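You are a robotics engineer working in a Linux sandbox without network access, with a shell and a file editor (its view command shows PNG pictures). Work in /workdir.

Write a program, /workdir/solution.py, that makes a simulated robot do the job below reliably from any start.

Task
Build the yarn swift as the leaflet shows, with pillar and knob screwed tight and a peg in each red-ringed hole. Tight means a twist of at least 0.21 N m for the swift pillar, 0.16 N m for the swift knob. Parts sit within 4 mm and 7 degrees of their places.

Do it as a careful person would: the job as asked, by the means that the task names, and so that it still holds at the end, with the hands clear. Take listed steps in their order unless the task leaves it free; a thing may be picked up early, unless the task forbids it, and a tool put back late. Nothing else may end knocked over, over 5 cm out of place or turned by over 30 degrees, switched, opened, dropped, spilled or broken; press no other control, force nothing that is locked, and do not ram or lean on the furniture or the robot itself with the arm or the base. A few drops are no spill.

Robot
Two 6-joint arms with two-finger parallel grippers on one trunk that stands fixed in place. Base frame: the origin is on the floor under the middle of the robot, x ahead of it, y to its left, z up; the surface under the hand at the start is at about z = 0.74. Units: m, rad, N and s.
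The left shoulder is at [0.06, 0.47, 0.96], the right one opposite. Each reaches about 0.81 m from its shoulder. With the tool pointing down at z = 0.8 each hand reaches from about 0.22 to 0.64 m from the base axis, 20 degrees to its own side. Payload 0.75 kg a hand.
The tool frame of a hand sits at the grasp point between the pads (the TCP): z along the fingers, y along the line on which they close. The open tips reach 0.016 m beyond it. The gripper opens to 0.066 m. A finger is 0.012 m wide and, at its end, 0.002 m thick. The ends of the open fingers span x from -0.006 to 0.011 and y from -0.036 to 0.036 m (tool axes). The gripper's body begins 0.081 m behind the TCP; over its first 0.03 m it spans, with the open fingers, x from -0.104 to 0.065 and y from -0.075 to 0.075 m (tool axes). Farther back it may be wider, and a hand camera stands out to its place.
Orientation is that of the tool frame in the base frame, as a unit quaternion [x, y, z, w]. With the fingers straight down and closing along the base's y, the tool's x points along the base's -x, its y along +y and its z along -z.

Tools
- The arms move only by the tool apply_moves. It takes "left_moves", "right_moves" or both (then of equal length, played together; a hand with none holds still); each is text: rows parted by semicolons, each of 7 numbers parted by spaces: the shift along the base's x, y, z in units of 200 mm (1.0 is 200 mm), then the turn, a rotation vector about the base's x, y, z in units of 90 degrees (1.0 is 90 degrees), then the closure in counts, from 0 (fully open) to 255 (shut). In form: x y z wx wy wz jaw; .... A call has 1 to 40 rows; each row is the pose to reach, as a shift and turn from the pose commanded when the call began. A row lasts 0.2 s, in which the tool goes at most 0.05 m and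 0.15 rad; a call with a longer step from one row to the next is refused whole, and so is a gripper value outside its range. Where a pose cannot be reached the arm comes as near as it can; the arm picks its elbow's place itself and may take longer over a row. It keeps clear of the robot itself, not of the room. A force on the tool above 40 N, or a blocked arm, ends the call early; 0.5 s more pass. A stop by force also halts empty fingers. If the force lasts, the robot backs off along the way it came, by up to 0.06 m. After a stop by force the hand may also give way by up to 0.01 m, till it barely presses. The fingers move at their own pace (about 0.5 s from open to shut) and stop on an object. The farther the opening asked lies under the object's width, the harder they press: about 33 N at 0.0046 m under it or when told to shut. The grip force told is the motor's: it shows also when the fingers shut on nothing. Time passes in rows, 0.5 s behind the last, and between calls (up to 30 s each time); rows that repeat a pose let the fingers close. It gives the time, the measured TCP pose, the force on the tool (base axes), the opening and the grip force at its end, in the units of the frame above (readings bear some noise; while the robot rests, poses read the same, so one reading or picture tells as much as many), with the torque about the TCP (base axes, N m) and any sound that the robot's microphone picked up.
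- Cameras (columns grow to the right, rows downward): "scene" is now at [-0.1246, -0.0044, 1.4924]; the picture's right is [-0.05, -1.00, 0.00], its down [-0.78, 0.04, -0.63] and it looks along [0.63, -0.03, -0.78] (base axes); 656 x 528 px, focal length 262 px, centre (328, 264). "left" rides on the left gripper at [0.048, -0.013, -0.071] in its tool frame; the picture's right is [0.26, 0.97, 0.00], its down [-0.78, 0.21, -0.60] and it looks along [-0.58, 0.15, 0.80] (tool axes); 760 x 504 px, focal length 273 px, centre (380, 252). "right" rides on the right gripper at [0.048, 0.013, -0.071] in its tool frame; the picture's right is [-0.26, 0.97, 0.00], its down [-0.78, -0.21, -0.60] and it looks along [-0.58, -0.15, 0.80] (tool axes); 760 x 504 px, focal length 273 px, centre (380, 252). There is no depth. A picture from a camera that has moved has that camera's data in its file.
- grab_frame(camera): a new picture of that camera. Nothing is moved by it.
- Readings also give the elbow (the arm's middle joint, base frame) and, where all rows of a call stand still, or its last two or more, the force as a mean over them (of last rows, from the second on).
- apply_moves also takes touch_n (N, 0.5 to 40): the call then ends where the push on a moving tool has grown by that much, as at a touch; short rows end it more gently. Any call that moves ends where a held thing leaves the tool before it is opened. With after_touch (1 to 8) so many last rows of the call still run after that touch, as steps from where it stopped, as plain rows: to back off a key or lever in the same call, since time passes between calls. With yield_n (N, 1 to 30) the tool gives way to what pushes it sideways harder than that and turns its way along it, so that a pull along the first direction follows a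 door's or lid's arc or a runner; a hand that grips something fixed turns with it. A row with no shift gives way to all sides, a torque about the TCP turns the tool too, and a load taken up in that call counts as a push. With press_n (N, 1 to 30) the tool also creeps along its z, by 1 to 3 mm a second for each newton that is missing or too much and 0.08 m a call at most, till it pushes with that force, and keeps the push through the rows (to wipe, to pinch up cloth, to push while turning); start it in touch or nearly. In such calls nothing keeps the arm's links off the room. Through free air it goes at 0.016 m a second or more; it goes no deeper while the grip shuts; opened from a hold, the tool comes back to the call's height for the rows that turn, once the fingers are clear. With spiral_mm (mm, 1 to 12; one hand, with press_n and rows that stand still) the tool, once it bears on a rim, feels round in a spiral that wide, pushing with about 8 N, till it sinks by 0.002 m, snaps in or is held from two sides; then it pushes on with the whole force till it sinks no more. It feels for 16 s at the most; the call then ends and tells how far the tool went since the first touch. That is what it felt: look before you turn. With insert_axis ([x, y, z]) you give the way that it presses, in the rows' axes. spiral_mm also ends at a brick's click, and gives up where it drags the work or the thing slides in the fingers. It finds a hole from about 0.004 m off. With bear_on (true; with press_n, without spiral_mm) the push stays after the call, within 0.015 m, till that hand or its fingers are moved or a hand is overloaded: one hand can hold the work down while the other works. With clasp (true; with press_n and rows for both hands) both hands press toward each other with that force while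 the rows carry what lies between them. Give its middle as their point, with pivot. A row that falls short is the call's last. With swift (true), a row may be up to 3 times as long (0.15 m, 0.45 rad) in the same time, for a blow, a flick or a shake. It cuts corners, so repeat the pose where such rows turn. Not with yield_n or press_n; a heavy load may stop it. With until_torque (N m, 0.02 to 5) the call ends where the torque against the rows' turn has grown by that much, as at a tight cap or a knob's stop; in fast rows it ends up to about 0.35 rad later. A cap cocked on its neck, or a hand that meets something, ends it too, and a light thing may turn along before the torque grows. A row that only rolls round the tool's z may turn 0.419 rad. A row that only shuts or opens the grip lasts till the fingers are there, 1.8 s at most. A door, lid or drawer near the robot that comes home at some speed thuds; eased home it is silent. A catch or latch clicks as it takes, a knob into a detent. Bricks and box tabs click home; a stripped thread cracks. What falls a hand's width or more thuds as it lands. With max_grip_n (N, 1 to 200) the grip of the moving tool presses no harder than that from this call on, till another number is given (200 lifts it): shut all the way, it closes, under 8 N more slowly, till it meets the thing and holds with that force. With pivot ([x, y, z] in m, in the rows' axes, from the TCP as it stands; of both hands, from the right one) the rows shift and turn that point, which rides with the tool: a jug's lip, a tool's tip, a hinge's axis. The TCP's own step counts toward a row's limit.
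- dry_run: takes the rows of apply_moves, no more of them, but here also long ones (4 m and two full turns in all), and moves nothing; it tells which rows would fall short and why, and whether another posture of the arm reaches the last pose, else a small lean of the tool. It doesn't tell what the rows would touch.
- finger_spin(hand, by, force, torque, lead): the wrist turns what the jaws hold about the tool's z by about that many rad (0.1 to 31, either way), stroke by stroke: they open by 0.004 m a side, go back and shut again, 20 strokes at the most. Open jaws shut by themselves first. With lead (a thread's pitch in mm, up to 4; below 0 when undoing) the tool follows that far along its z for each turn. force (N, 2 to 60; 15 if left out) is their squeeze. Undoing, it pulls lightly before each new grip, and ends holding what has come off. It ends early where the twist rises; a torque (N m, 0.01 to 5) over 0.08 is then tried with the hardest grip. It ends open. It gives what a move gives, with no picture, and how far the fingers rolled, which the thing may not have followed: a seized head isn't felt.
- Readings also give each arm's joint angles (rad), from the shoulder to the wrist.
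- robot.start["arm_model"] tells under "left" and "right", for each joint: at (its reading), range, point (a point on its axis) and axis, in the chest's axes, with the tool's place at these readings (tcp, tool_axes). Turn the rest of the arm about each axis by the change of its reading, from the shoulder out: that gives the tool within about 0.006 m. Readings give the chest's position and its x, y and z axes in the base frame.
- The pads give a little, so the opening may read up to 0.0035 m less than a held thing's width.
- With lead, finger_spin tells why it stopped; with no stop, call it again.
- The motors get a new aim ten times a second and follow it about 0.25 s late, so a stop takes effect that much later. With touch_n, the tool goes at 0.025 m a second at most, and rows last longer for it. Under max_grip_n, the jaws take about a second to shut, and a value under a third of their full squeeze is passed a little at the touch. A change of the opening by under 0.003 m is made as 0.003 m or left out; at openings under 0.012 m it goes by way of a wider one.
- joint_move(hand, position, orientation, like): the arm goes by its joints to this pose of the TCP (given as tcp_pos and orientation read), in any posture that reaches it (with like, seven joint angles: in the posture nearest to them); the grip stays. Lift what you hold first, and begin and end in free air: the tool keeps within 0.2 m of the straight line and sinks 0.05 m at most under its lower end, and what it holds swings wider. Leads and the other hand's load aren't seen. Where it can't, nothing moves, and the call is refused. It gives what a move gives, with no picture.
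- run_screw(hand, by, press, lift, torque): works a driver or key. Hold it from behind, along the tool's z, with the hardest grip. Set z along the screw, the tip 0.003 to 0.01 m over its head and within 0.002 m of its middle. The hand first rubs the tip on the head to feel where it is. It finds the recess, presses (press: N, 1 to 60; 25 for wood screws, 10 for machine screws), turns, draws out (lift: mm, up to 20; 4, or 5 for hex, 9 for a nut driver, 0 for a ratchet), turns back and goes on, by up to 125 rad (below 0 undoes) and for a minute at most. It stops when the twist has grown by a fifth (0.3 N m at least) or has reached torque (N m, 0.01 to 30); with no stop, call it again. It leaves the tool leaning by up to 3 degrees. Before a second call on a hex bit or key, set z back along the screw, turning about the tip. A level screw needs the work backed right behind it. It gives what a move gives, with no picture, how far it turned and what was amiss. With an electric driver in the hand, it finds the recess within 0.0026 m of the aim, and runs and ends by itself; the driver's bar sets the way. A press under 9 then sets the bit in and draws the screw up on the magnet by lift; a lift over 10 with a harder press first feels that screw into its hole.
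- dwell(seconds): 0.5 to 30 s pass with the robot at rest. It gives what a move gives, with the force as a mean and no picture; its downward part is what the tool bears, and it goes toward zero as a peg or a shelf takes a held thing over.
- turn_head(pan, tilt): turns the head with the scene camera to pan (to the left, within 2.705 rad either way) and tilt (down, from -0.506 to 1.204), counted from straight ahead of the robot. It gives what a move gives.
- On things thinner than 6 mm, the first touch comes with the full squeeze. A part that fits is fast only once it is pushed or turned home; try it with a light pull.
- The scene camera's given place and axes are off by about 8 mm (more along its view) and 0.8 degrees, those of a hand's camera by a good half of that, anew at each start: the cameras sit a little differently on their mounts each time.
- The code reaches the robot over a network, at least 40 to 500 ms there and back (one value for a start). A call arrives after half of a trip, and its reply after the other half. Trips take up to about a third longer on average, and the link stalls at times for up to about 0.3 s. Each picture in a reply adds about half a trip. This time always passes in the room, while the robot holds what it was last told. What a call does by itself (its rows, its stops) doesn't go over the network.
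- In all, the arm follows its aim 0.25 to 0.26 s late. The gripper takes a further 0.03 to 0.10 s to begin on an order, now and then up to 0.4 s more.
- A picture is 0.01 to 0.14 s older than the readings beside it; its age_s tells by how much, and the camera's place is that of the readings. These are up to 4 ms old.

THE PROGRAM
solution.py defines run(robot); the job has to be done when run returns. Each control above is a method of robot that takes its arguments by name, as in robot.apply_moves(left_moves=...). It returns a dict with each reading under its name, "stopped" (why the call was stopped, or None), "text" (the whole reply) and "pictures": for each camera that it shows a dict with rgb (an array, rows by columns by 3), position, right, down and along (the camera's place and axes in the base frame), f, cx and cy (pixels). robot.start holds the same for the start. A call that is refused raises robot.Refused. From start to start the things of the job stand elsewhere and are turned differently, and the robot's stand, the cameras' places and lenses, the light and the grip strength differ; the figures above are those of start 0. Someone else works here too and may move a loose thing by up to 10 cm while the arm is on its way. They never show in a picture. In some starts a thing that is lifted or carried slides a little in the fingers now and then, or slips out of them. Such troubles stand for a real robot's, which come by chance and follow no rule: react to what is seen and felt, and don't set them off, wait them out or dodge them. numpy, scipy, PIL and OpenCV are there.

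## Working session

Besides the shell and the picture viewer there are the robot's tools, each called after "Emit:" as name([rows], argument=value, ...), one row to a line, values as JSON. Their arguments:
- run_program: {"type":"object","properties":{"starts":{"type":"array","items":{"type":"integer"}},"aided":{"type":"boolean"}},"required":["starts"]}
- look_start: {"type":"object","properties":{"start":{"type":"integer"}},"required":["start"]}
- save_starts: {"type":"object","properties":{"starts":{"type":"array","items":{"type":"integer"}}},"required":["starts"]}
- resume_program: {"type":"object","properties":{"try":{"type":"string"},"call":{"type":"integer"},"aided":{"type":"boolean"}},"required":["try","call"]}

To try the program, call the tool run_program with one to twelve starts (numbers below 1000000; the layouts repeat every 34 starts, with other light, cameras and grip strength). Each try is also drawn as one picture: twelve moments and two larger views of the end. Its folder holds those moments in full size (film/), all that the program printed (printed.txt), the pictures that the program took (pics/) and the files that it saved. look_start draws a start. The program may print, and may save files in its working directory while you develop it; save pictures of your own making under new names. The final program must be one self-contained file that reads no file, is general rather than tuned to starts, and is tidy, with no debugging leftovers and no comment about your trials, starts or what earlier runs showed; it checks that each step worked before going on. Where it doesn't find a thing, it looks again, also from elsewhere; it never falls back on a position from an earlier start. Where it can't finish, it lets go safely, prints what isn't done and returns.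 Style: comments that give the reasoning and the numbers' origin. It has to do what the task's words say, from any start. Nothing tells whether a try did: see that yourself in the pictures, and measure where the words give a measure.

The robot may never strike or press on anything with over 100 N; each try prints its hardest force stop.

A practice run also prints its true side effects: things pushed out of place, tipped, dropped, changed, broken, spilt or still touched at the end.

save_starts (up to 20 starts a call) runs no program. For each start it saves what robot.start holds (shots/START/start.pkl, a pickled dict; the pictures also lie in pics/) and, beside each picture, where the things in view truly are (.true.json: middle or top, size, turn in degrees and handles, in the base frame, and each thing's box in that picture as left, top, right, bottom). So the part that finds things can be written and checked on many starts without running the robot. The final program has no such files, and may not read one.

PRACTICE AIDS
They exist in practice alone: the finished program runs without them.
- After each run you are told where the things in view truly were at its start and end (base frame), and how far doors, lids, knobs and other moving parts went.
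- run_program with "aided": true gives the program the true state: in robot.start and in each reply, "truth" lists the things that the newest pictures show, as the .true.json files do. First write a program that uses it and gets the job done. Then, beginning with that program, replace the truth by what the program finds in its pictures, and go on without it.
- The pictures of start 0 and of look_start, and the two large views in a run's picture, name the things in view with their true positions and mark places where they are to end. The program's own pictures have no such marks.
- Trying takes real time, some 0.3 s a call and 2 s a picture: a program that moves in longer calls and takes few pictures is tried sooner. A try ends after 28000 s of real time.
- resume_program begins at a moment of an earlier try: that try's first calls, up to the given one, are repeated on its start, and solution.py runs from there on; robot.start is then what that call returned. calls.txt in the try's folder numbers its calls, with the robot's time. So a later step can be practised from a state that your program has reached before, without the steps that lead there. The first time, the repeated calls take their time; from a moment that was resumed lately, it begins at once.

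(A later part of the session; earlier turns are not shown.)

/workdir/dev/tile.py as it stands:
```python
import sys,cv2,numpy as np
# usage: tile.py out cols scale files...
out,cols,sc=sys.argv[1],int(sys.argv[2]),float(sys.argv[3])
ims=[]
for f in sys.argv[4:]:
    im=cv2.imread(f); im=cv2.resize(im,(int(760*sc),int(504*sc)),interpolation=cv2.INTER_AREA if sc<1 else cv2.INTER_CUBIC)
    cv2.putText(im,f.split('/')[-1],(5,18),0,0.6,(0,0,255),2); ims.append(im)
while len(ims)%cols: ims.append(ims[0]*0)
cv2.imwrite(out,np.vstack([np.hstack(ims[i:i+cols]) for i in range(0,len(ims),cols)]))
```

```bash
cd /workdir; cut -c1-260 runs/010_start5/printed.txt | head -90; ls runs/010_start5/ov
```

```text
left [  49.24   -9.84  -68.76 -549.03 -418.02 1265.67]
right [  49.98   13.73  -73.3  -442.82 -585.07 1752.3 ]
view r #3 t=7 tcp [ 419.4 -420.   927.3] miss [  0.6   0.    2.7  -0.1 -11.9  -3.1] lead [ 6. -8.  3.  1. -8. 10.] F [0.1, -0.1, 1.5] T [-0.02, 0.05, 0.06] w 0.066
   !! call 4 grab_frame None {'taken': ''}
   look 4 r lower arm s0.87 c0.96 z2.4 d9.9 | upper arm s0.99 c0.91 z1.3 d2.0 | cross foot s0.99 c1.00 z1.3 d0.6
    off [ 33.88 -13.82  19.67 -66.13 -37.3  -13.81] sd [ 5.59 11.61 12.4   6.3   7.23 12.88]
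view r #5 t=12 tcp [ 420.7 -299.9  900.6] miss [-0.7 -0.1 -0.6 -0.3  9.4  6.3] lead [  4.  -5. -19.   6.   1. -11.] F [-4.1, -1.9, -0.3] T [-0.09, 0.05, -0.02] w 0.066
   !! call 6 grab_frame None {'taken': ''}
   look 6 r lower arm s0.96 c0.88 z2.3 d2.7 | upper arm s0.90 c0.98 z1.0 d0.5 | cross foot s1.00 c1.00 z0.7 d0.3 | studded foot s0.89 c1.00 z0.6 d0.7
    off [ 31.35 -12.13  20.46 -58.44 -43.05 -24.68] sd [ 3.51 10.97 11.67  4.15  5.3   7.26]
view r #7 t=16 tcp [400.4 -81.1 900.7] miss [-0.4  1.1 -0.7 -0.9  0.6  3.6] lead [  6.  -7. -22.  -1.   1.   4.] F [-2.0, -4.7, 0.3] T [-0.01, -0.01, 0.07] w 0.066
   !! call 8 grab_frame None {'taken': ''}
   look 8 r studded foot s0.92 c0.85 z2.7 d5.3 | lower arm s0.95 c0.89 z1.6 d1.3 | upper arm s0.97 c0.78 z0.6 d0.3 | peg 4 s1.00 c0.90 z0.6 d1.6 | knob s0.71 c0.80 z0.9 d1.7
    off [ 32.52 -11.12  18.99 -55.21 -49.22 -21.59] sd [ 2.4   8.22 11.24  3.43  4.33  5.29]
view r #9 t=22 tcp [ 399.9 -101.4  880.5] miss [ 0.1  1.4 -0.5  9.  -0.4 -5.2] lead [ -5.  -8. -19.   1.   2.  -6.] F [-2.9, -3.2, 0.4] T [-0.03, 0.04, -0.08] w 0.066
   !! call 10 grab_frame None {'taken': ''}
   look 10 r lower arm s1.00 c1.00 z1.1 d2.0 | studded foot s0.80 c0.97 z1.1 d0.9 | bearing ring s0.97 c0.68 z1.2 d2.1
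    off [ 30.99 -11.64  18.46 -54.96 -48.13 -21.63] sd [ 2.25  7.87 11.16  2.85  3.93  4.81]
hub r #11 t=28 tcp [389.5 -30.1 860.5] miss [ 0.5  0.1 -0.5 -2.2 -3.9 -0. ] lead [  6.  -8. -21.   1.   3.   8.] F [-5.8, -6.0, 0.4] T [-0.01, 0.02, 0.1] w 0.066
  fix0 r #12 t=29 tcp [391.2 -28.6 860.4] miss [-0.5  0.2 -0.4  1.2 -3.7  1.7] lead [  8. -11. -14.  -6.  -4.   9.] F [-5.1, -7.5, -1.0] T [0.04, 0.0, 0.02] w 0.066
  fix1 r #13 t=30 tcp [390.  -30.2 855.2] miss [ 0.7  1.8  4.8  6.2 -1.9 -1. ] lead [  7. -32.  -8.  -3.   3.   2.] F [4.3, 4.1, -1.1] T [0.0, 0.06, -0.03] w 0.066
  fix2 r #14 t=32 tcp [391.9 -26.5 862.2] miss [-1.2 -1.8 -2.2 -4.9  2.1 -0.7] lead [  2. -36.  -5.  -0.  -4.   2.] F [3.7, 3.6, -0.4] T [-0.04, 0.01, 0.01] w 0.066
 down r #15 t=34 tcp [391.  -30.3 838.6] miss [-0.3  2.   1.4  6.8  2.2  0. ] lead [  2. -10.  -9.   2.   0.   7.] F [-2.5, -4.4, 1.8] T [0.06, 0.02, 0.06] w 0.066
 down r #16 t=37 tcp [391.3 -27.1 821.9] miss [-0.6 -1.3 -1.9 -4.4  0.2 -4.6] lead [  2. -11.   1.   0.  -3.  -1.] F [0.8, 1.4, 1.8] T [-0.08, 0.07, -0.04] w 0.066
 up   r #18 t=42 tcp [391.4 -27.7 863.6] miss [-0.7 -0.7 -3.6 -0.4  1.4 -3.2] lead [  2. -13.   4.   1. -10.  -1.] F [1.2, 1.1, 1.6] T [-0.07, 0.0, -0.05] w 0.066
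  fix0 r #19 t=43 tcp [387.  -27.1 858.2] miss [ 0.4 -1.1  1.8 -1.5 -1.4  5.7] lead [  6. -42.   1.  -1.  -2.   3.] F [5.9, 6.9, -0.3] T [0.0, 0.03, 0.08] w 0.066
  fix1 r #20 t=45 tcp [387.3 -28.9 859.8] miss [ 0.1  0.7  0.2  3.2  0.9 -1.3] lead [ -5. -39.  -2.  -0.  -2.  -4.] F [5.3, 6.9, -0.6] T [-0.01, 0.05, -0.06] w 0.066
  fix2 r #21 t=46 tcp [387.6 -28.8 859.9] miss [-0.2  0.6  0.1  1.8  3.3 -1.7] lead [  1. -12. -17.   5.  -0.   1.] F [-4.2, -4.1, 0.6] T [-0.05, -0.02, 0.04] w 0.066
 down r #22 t=48 tcp [387.3 -27.9 841. ] miss [ 0.1 -0.3 -1.  -1.3  0.   0.8] lead [  1. -11.  -1.   2.  -5.   0.] F [-0.8, -0.6, 1.1] T [-0.08, 0.01, 0.02] w 0.066
 down r #23 t=51 tcp [388.1 -27.  821.5] miss [-0.7 -1.2 -1.5 -3.4  2.   0.6] lead [  1. -12.   5.   1.  -6.   0.] F [0.2, 1.1, 1.7] T [-0.01, 0.03, 0.03] w 0.066
 up   r #25 t=56 tcp [387.  -27.7 860.3] miss [ 0.4 -0.5 -0.3 -6.8  3.1  0.5] lead [  0.  -4. -14.  -0.  10.  -5.] F [0.9, 1.5, 2.5] T [-0.06, 0.01, -0.07] w 0.066
  fix0 r #26 t=57 tcp [388.2 -29.  859.3] miss [ 0.7  0.2  0.7  4.8 -4.4 -1.7] lead [ -5. -10. -17.  -1.  -0.  -3.] F [-6.2, -7.4, -0.5] T [0.01, -0.05, -0.05] w 0.066
  fix1 r #27 t=59 tcp [388.9 -28.3 859.1] miss [ 0.1 -0.5  0.9 -0.  -2.2  2.9] lead [  1. -39.  -3.  -1.   0.   3.] F [4.0, 5.0, -0.9] T [0.06, -0.04, 0.05] w 0.066
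  fix2 r #28 t=60 tcp [388.9 -28.3 859.5] miss [-0.  -0.5  0.5 -0.5 -1.3 -0.6] lead [  1. -40.  -1.  -2.  -0.  -4.] F [5.7, 7.6, 0.1] T [-0.07, 0.03, -0.07] w 0.066
 down r #29 t=63 tcp [388.6 -29.1 841.1] miss [ 0.3  0.3 -1.1  0.6 -2.1  0.3] lead [  1. -10.  -2.  -3.  -4.   1.] F [0.8, 2.2, 0.6] T [-0.06, 0.1, -0.04] w 0.066
 down r #30 t=65 tcp [389.2 -28.1 820.5] miss [-0.3 -0.7 -0.5  0.8 -1.4 -0.1] lead [  1. -14.   7.  -3.  -8.   0.] F [0.3, 0.3, 1.4] T [-0.02, 0.07, -0.03] w 0.066
 up   r #32 t=70 tcp [389.5 -29.1 861.8] miss [-0.6  0.2 -1.8 -1.9  7.3 -4.3] lead [ 0. -7. -5.  5.  1. -2.] F [0.6, 1.5, 1.7] T [-0.08, 0.02, -0.03] w 0.066
  fix0 r #33 t=71 tcp [389.6 -29.1 858.6] miss [ 1.  -0.8  1.4  2.2 -4.  -2.6] lead [ -7. -15. -11.   1.  -4.  -1.] F [-3.3, -3.9, -0.4] T [-0.04, 0.05, -0.03] w 0.066
  fix1 r #34 t=73 tcp [391.1 -30.  859.6] miss [-0.6  0.1  0.4 -0.8 -1.8  2.6] lead [ -4. -42.   2.  -3.  -4.   6.] F [5.6, 6.5, -1.6] T [0.07, 0.01, 0.08] w 0.066
  fix2 r #35 t=74 tcp [391.  -30.3 860.6] miss [-0.4  0.3 -0.6 -3.4  0.   4.6] lead [  8. -37.  -3.  -5.   1.  -0.] F [6.1, 6.5, -0.2] T [-0.02, 0.07, -0.06] w 0.066
 down r #36 t=77 tcp [390.8 -29.9 841.2] miss [-0.2 -0.  -1.2 -1.2  2.1  2.1] lead [ 7. -9. -2. -3. -1. -5.] F [0.4, 1.1, 1.7] T [-0.04, 0.02, -0.03] w 0.066
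 down r #37 t=79 tcp [391.  -29.6 820.4] miss [-0.5 -0.4 -0.4 -1.1  1.6 -3.4] lead [  1. -11.   1.   1.  -1.  -0.] F [0.7, 1.5, 2.7] T [-0.05, 0.02, -0.05] w 0.066
 up   r #39 t=84 tcp [390.9 -29.8 862.9] miss [-0.3 -0.1 -2.9  0.2  3.9  2.1] lead [  1. -10.   2.   4.  -6.  -8.] F [0.9, 0.7, 1.5] T [-0.09, 0.0, -0.03] w 0.066
  fix0 r #40 t=86 tcp [388.3 -29.5 859.4] miss [ 0.2 -0.8  0.6 -1.1 -1.3 -2.4] lead [  7. -42.   4.   1.  -4.  -4.] F [6.7, 6.7, -1.5] T [-0.01, 0.01, -0.05] w 0.066
  fix1 r #41 t=87 tcp [387.7 -30.1 860.2] miss [ 0.8 -0.3 -0.2 -2.9 -0.3 -2.6] lead [  0. -37.  -3.  -4.   1.   6.] F [6.0, 7.5, -0.3] T [-0.04, 0.06, -0.03] w 0.066
  fix2 r #42 t=88 tcp [388.5 -30.5 859.6] miss [0.  0.2 0.4 1.6 2.4 1.3] lead [  0. -10. -16.  -0.  -1.   2.] F [-4.2, -5.9, 0.3] T [-0.05, 0.0, 0.05] w 0.066
 down r #43 t=91 tcp [388.  -30.2 840.5] miss [ 0.5 -0.1 -0.5  0.3 -1.1 -0.7] lead [ -5. -10.  -0.   1.  -5.  -5.] F [-0.6, 1.0, 1.0] T [-0.05, -0.02, -0.06] w 0.066
 down r #44 t=93 tcp [389.  -29.5 820.5] miss [-0.4 -0.9 -0.5 -1.3 -0.  -0.2] lead [  1. -13.   6.  -1.  -7.  -0.] F [0.0, 1.4, 1.4] T [-0.03, 0.08, 0.0] w 0.066
 up   r #46 t=98 tcp [387.8 -30.4 859.5] miss [ 0.7  0.   0.5 -0.5 -1.9  0.3] lead [ 1. -8. -7. -0.  2. -1.] F [-0.5, -1.5, 0.7] T [-0.07, -0.03, -0.04] w 0.066
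[[ 0.83  0.    6.05]
 [ 1.7  -3.93 13.9 ]
 [-1.38 -3.37  7.03]
 [-1.31  0.14  2.01]
 [ 2.41  0.13  0.92]
 [-0.75 -0.    4.4 ]]
view l #48 t=107 tcp [401.  299.4 948.1] miss [-1.   0.6  1.9 -3.1 -5.8 -2. ] lead [  5.  -9. -10.   0.  -6.   3.] F [-2.9, 1.6, -0.1] T [-0.04, 0.06, -0.02] w 0.066
   !! call 49 grab_frame None {'taken': ''}
   look 49 l peg block s0.72 c0.86 z1.8 d18.1 | peg 2 s0.77 c0.91 z3.0 d7.5 | peg 3 s0.76 c0.95 z0.8 d0.8 | **peg 1 s0.63 c0.87 z3.1 d5.0 | peg 4 s0.67 c0.98 z1.7 d2.4 | pillar s0.90 c0.96 z3.9 d9.1 | **knob s0.39 c0.55 z0.4 d0.7
    off [ 18.77 -38.31  11.04 -18.38  23.92  30.66] sd [ 9.86 14.25 16.07 10.09 12.93 15.22]
view l #50 t=112 tcp [399.3 100.9 921.1] miss [ 0.7 -0.9 -1.1  2.2 -2.2  0.4] lead [  6. -10. -16.  -0.   0.  -4.] F [-2.9, 4.5, -0.4] T [-0.05, -0.04, 0.06] w 0.066
   !! call 51 grab_frame None {'taken': ''}
   look 51 l **studded foot s0.91 c0.99 z7.6 d17.8 | **knob s0.49 c0.99 z1.5 d4.0 | **bearing ring s0.17 c0.36 z0.6 d1.4
    off [ 18.73 -40.79  11.07 -18.32  23.83  30.55] sd [ 9.86 14.25 16.07 10.09 12.93 15.22]
view l #52 t=117 tcp [359.3  60.7 877.2] miss [ 0.7 -0.7  2.8 -4.6 -2.7  5.9] lead [  6. -33.  -3.  -7.  -3.  10.] F [3.3, -3.6, -1.3] T [0.0, 0.05, -0.03] w 0.066
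   !! call 53 grab_frame None {'taken': ''}
   look 53 l **studded foot s0.84 c0.99 z6.2 d19.5 | **peg block s0.59 c0.68 z5.5 d10.2 | **peg 4 s0.32 c0.71 z2.2 d4.9 | **peg 3 s0.64 c0.45 z1.3 d4.0 | **knob s0.60 c1.00 z2.9 d8.1
    off [ 18.71 -40.34  11.   -18.29  23.8   30.51] sd [ 9.86 14.25 16.07 10.09 12.93 15.22]
view l #54 t=124 tcp [359.7 120.3 900.8] miss [ 0.3 -0.3 -0.8  2.1  0.7 -3.1] lead [ -4. -29.  -5.  -1.   3.  -4.] F [3.2, -4.0, -0.9] T [-0.03, -0.08, 0.02] w 0.066
   !! call 55 grab_frame None {'taken': ''}
   look 55 l **studded foot s0.91 c0.99 z6.8 d17.3 | pillar s0.69 c0.80 z3.2 d7.7 | **knob s0.64 c0.92 z3.5 d8.9 | **bearing ring s0.29 c0.51 z1.7 d2.6
    off [ 18.1  -41.7   15.53 -20.73   5.77  19.14] sd [ 7.46 13.76 15.62  8.44 11.35 10.97]
hub l #56 t=130 tcp [389.2  30.3 860.5] miss [ 0.8 -0.3 -0.5 -5.1 -3.2 -2.6] lead [ -0. -13. -12.   1.  -3.   4.] F [-4.2, 4.7, 0.4] T [0.03, -0.03, -0.05] w 0.066
  fix0 l #57 t=131 tcp [390.3  31.  857.2] miss [ 0.4  0.6  2.8 -1.7  2.4  7. ] lead [ -6. -38.  -4.   0.  -1.  -2.] F [5.1, -6.2, -1.7] T [0.0, 0.04, 0.04] w 0.066
  fix1 l #58 t=132 tcp [392.2  30.7 861. ] miss [-1.5  0.9 -1.   4.4  6.  -3.2] lead [ -5. -37. -10.   3.   4.   2.] F [5.2, -6.4, -0.6] T [0.04, -0.02, -0.04] w 0.066
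  fix2 l #59 t=134 tcp [390.   32.6 859.6] miss [ 0.7 -1.   0.4 -3.2 -3.8  0.4] lead [  0. -25.  -5.   0.  -1.  -3.] F [3.7, -4.4, 0.0] T [0.03, 0.02, 0.02] w 0.066
 down l #60 t=136 tcp [392.   31.8 841.9] miss [-1.3 -0.1 -1.9 -0.3  4.5  1.4] lead [  1. -12.  -1.  -1.  -6.   5.] F [1.1, -0.5, 1.5] T [0.04, 0.08, 0.02] w 0.066
 down l #61 t=139 tcp [391.8  30.6 821.3] miss [-1.1  1.  -1.3  6.2  5.3 -6.3] lead [  0. -10.  -2.   3.   1.  -1.] F [0.7, -0.3, 1.2] T [0.04, 0.04, 0.01] w 0.066
 up   l #63 t=144 tcp [390.9  30.9 860.8] miss [-0.2  0.7 -0.8 -0.8 -4.4  2.8] lead [  6. -18.   7.  -0. -11.   2.] F [1.1, -0.9, 1.5] T [0.11, 0.0, 0.03] w 0.066
  fix0 l #64 t=145 tcp [387.7  32.3 859.5] miss [-0.3 -0.5  0.5  4.   1.4  2.1] lead [  7. -36.  -6.  -5.   2.   5.] F [6.2, -6.8, -2.0] T [-0.01, 0.05, 0.0] w 0.066
  fix1 l #65 t=146 tcp [386.9  32.9 859.4] miss [ 0.5 -1.1  0.6 -0.7 -0.2 -0.4] lead [  7. -10. -23.  -4.   8.   4.] F [-2.0, 4.8, 0.4] T [-0.03, 0.04, -0.04] w 0.066
  fix2 l #66 t=148 tcp [388.   31.7 861.2] miss [-0.6  0.1 -1.2  2.8  2.8 -0.5] lead [  2.  -9. -20.  -1.   8.  -0.] F [-5.3, 5.7, -0.9] T [-0.04, -0.01, -0.02] w 0.066
 down l #67 t=150 tcp [387.9  31.6 841.9] miss [-0.5  0.2 -1.9  0.9  1.3 -0.5] lead [ 2. -9. -3. -1. -3. -0.] F [0.8, -1.0, 0.7] T [0.07, 0.02, -0.03] w 0.066
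 down l #68 t=153 tcp [387.1  32.4 818.7] miss [ 0.3 -0.6  1.3 -2.6 -1.   0.1] lead [  1. -11.  -6.  -1.  -1.  -0.] F [-1.3, 2.4, 0.2] T [-0.01, 0.03, -0.04] w 0.066
 up   l #70 t=158 tcp [388.9  30.7 862.1] miss [-1.5  1.2 -2.1  3.7  6.8  2.5] lead [  1. -13.   4.   4.  -4.   5.] F [0.7, -1.1, 1.9] T [0.02, 0.08, -0.02] w 0.066
  fix0 l #71 t=160 tcp [388.1  31.3 860.2] miss [ 0.8 -0.2 -0.2 -0.1  0.7 -0.8] lead [ -6. -10. -17.   3.   4.  -1.] F [-4.5, 5.4, 0.7] T [-0.02, -0.05, -0.04] w 0.066
  fix1 l #72 t=161 tcp [388.4  31.2 860.3] miss [ 0.5 -0.  -0.3  0.5  1.1 -1. ] lead [ -6.  -9. -19.   1.   6.  -5.] F [-3.3, 4.0, 0.7] T [-0.03, 0.02, 0.05] w 0.066
  fix2 l #73 t=162 tcp [388.7  31.3 860.2] miss [ 0.2 -0.1 -0.2  0.8  0.9 -1.5] lead [ -6.  -8. -20.   1.   7.  -6.] F [-3.0, 3.5, 0.8] T [0.0, 0.02, 0.06] w 0.066
 down l #74 t=165 tcp [388.7  31.1 840.1] miss [ 0.2  0.  -0.1 -3.4 -2.3  2.7] lead [ -0. -12.   1.   1.  -7.  -3.] F [-0.4, -0.3, 1.6] T [0.05, 0.07, 0.04] w 0.066
 down l #75 t=167 tcp [388.3  30.4 819.5] miss [ 0.6  0.8  0.5 -0.8 -4.9  1.6] lead [ -0. -15.   6.  -3. -10.   6.] F [-1.0, 0.9, 1.9] T [0.08, 0.0, -0.04] w 0.066
 up   l #77 t=172 tcp [388.4  31.9 859. ] miss [ 0.5 -0.8  1.   0.2  1.   2.3] lead [ -0. -12.  -2.   1.  -5.  -2.] F [-1.5, 1.1, 0.9] T [-0.01, 0.03, 0.04] w 0.066
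004.jpg
006.jpg
008.jpg
010.jpg
049.jpg
051.jpg
053.jpg
055.jpg
```

```bash
cd /workdir; python3 dev/tile.py dev/t.png 2 1.25 runs/010_start5/ov/{004,008,049,051,053,055}.jpg
```

```text
(no output)
```

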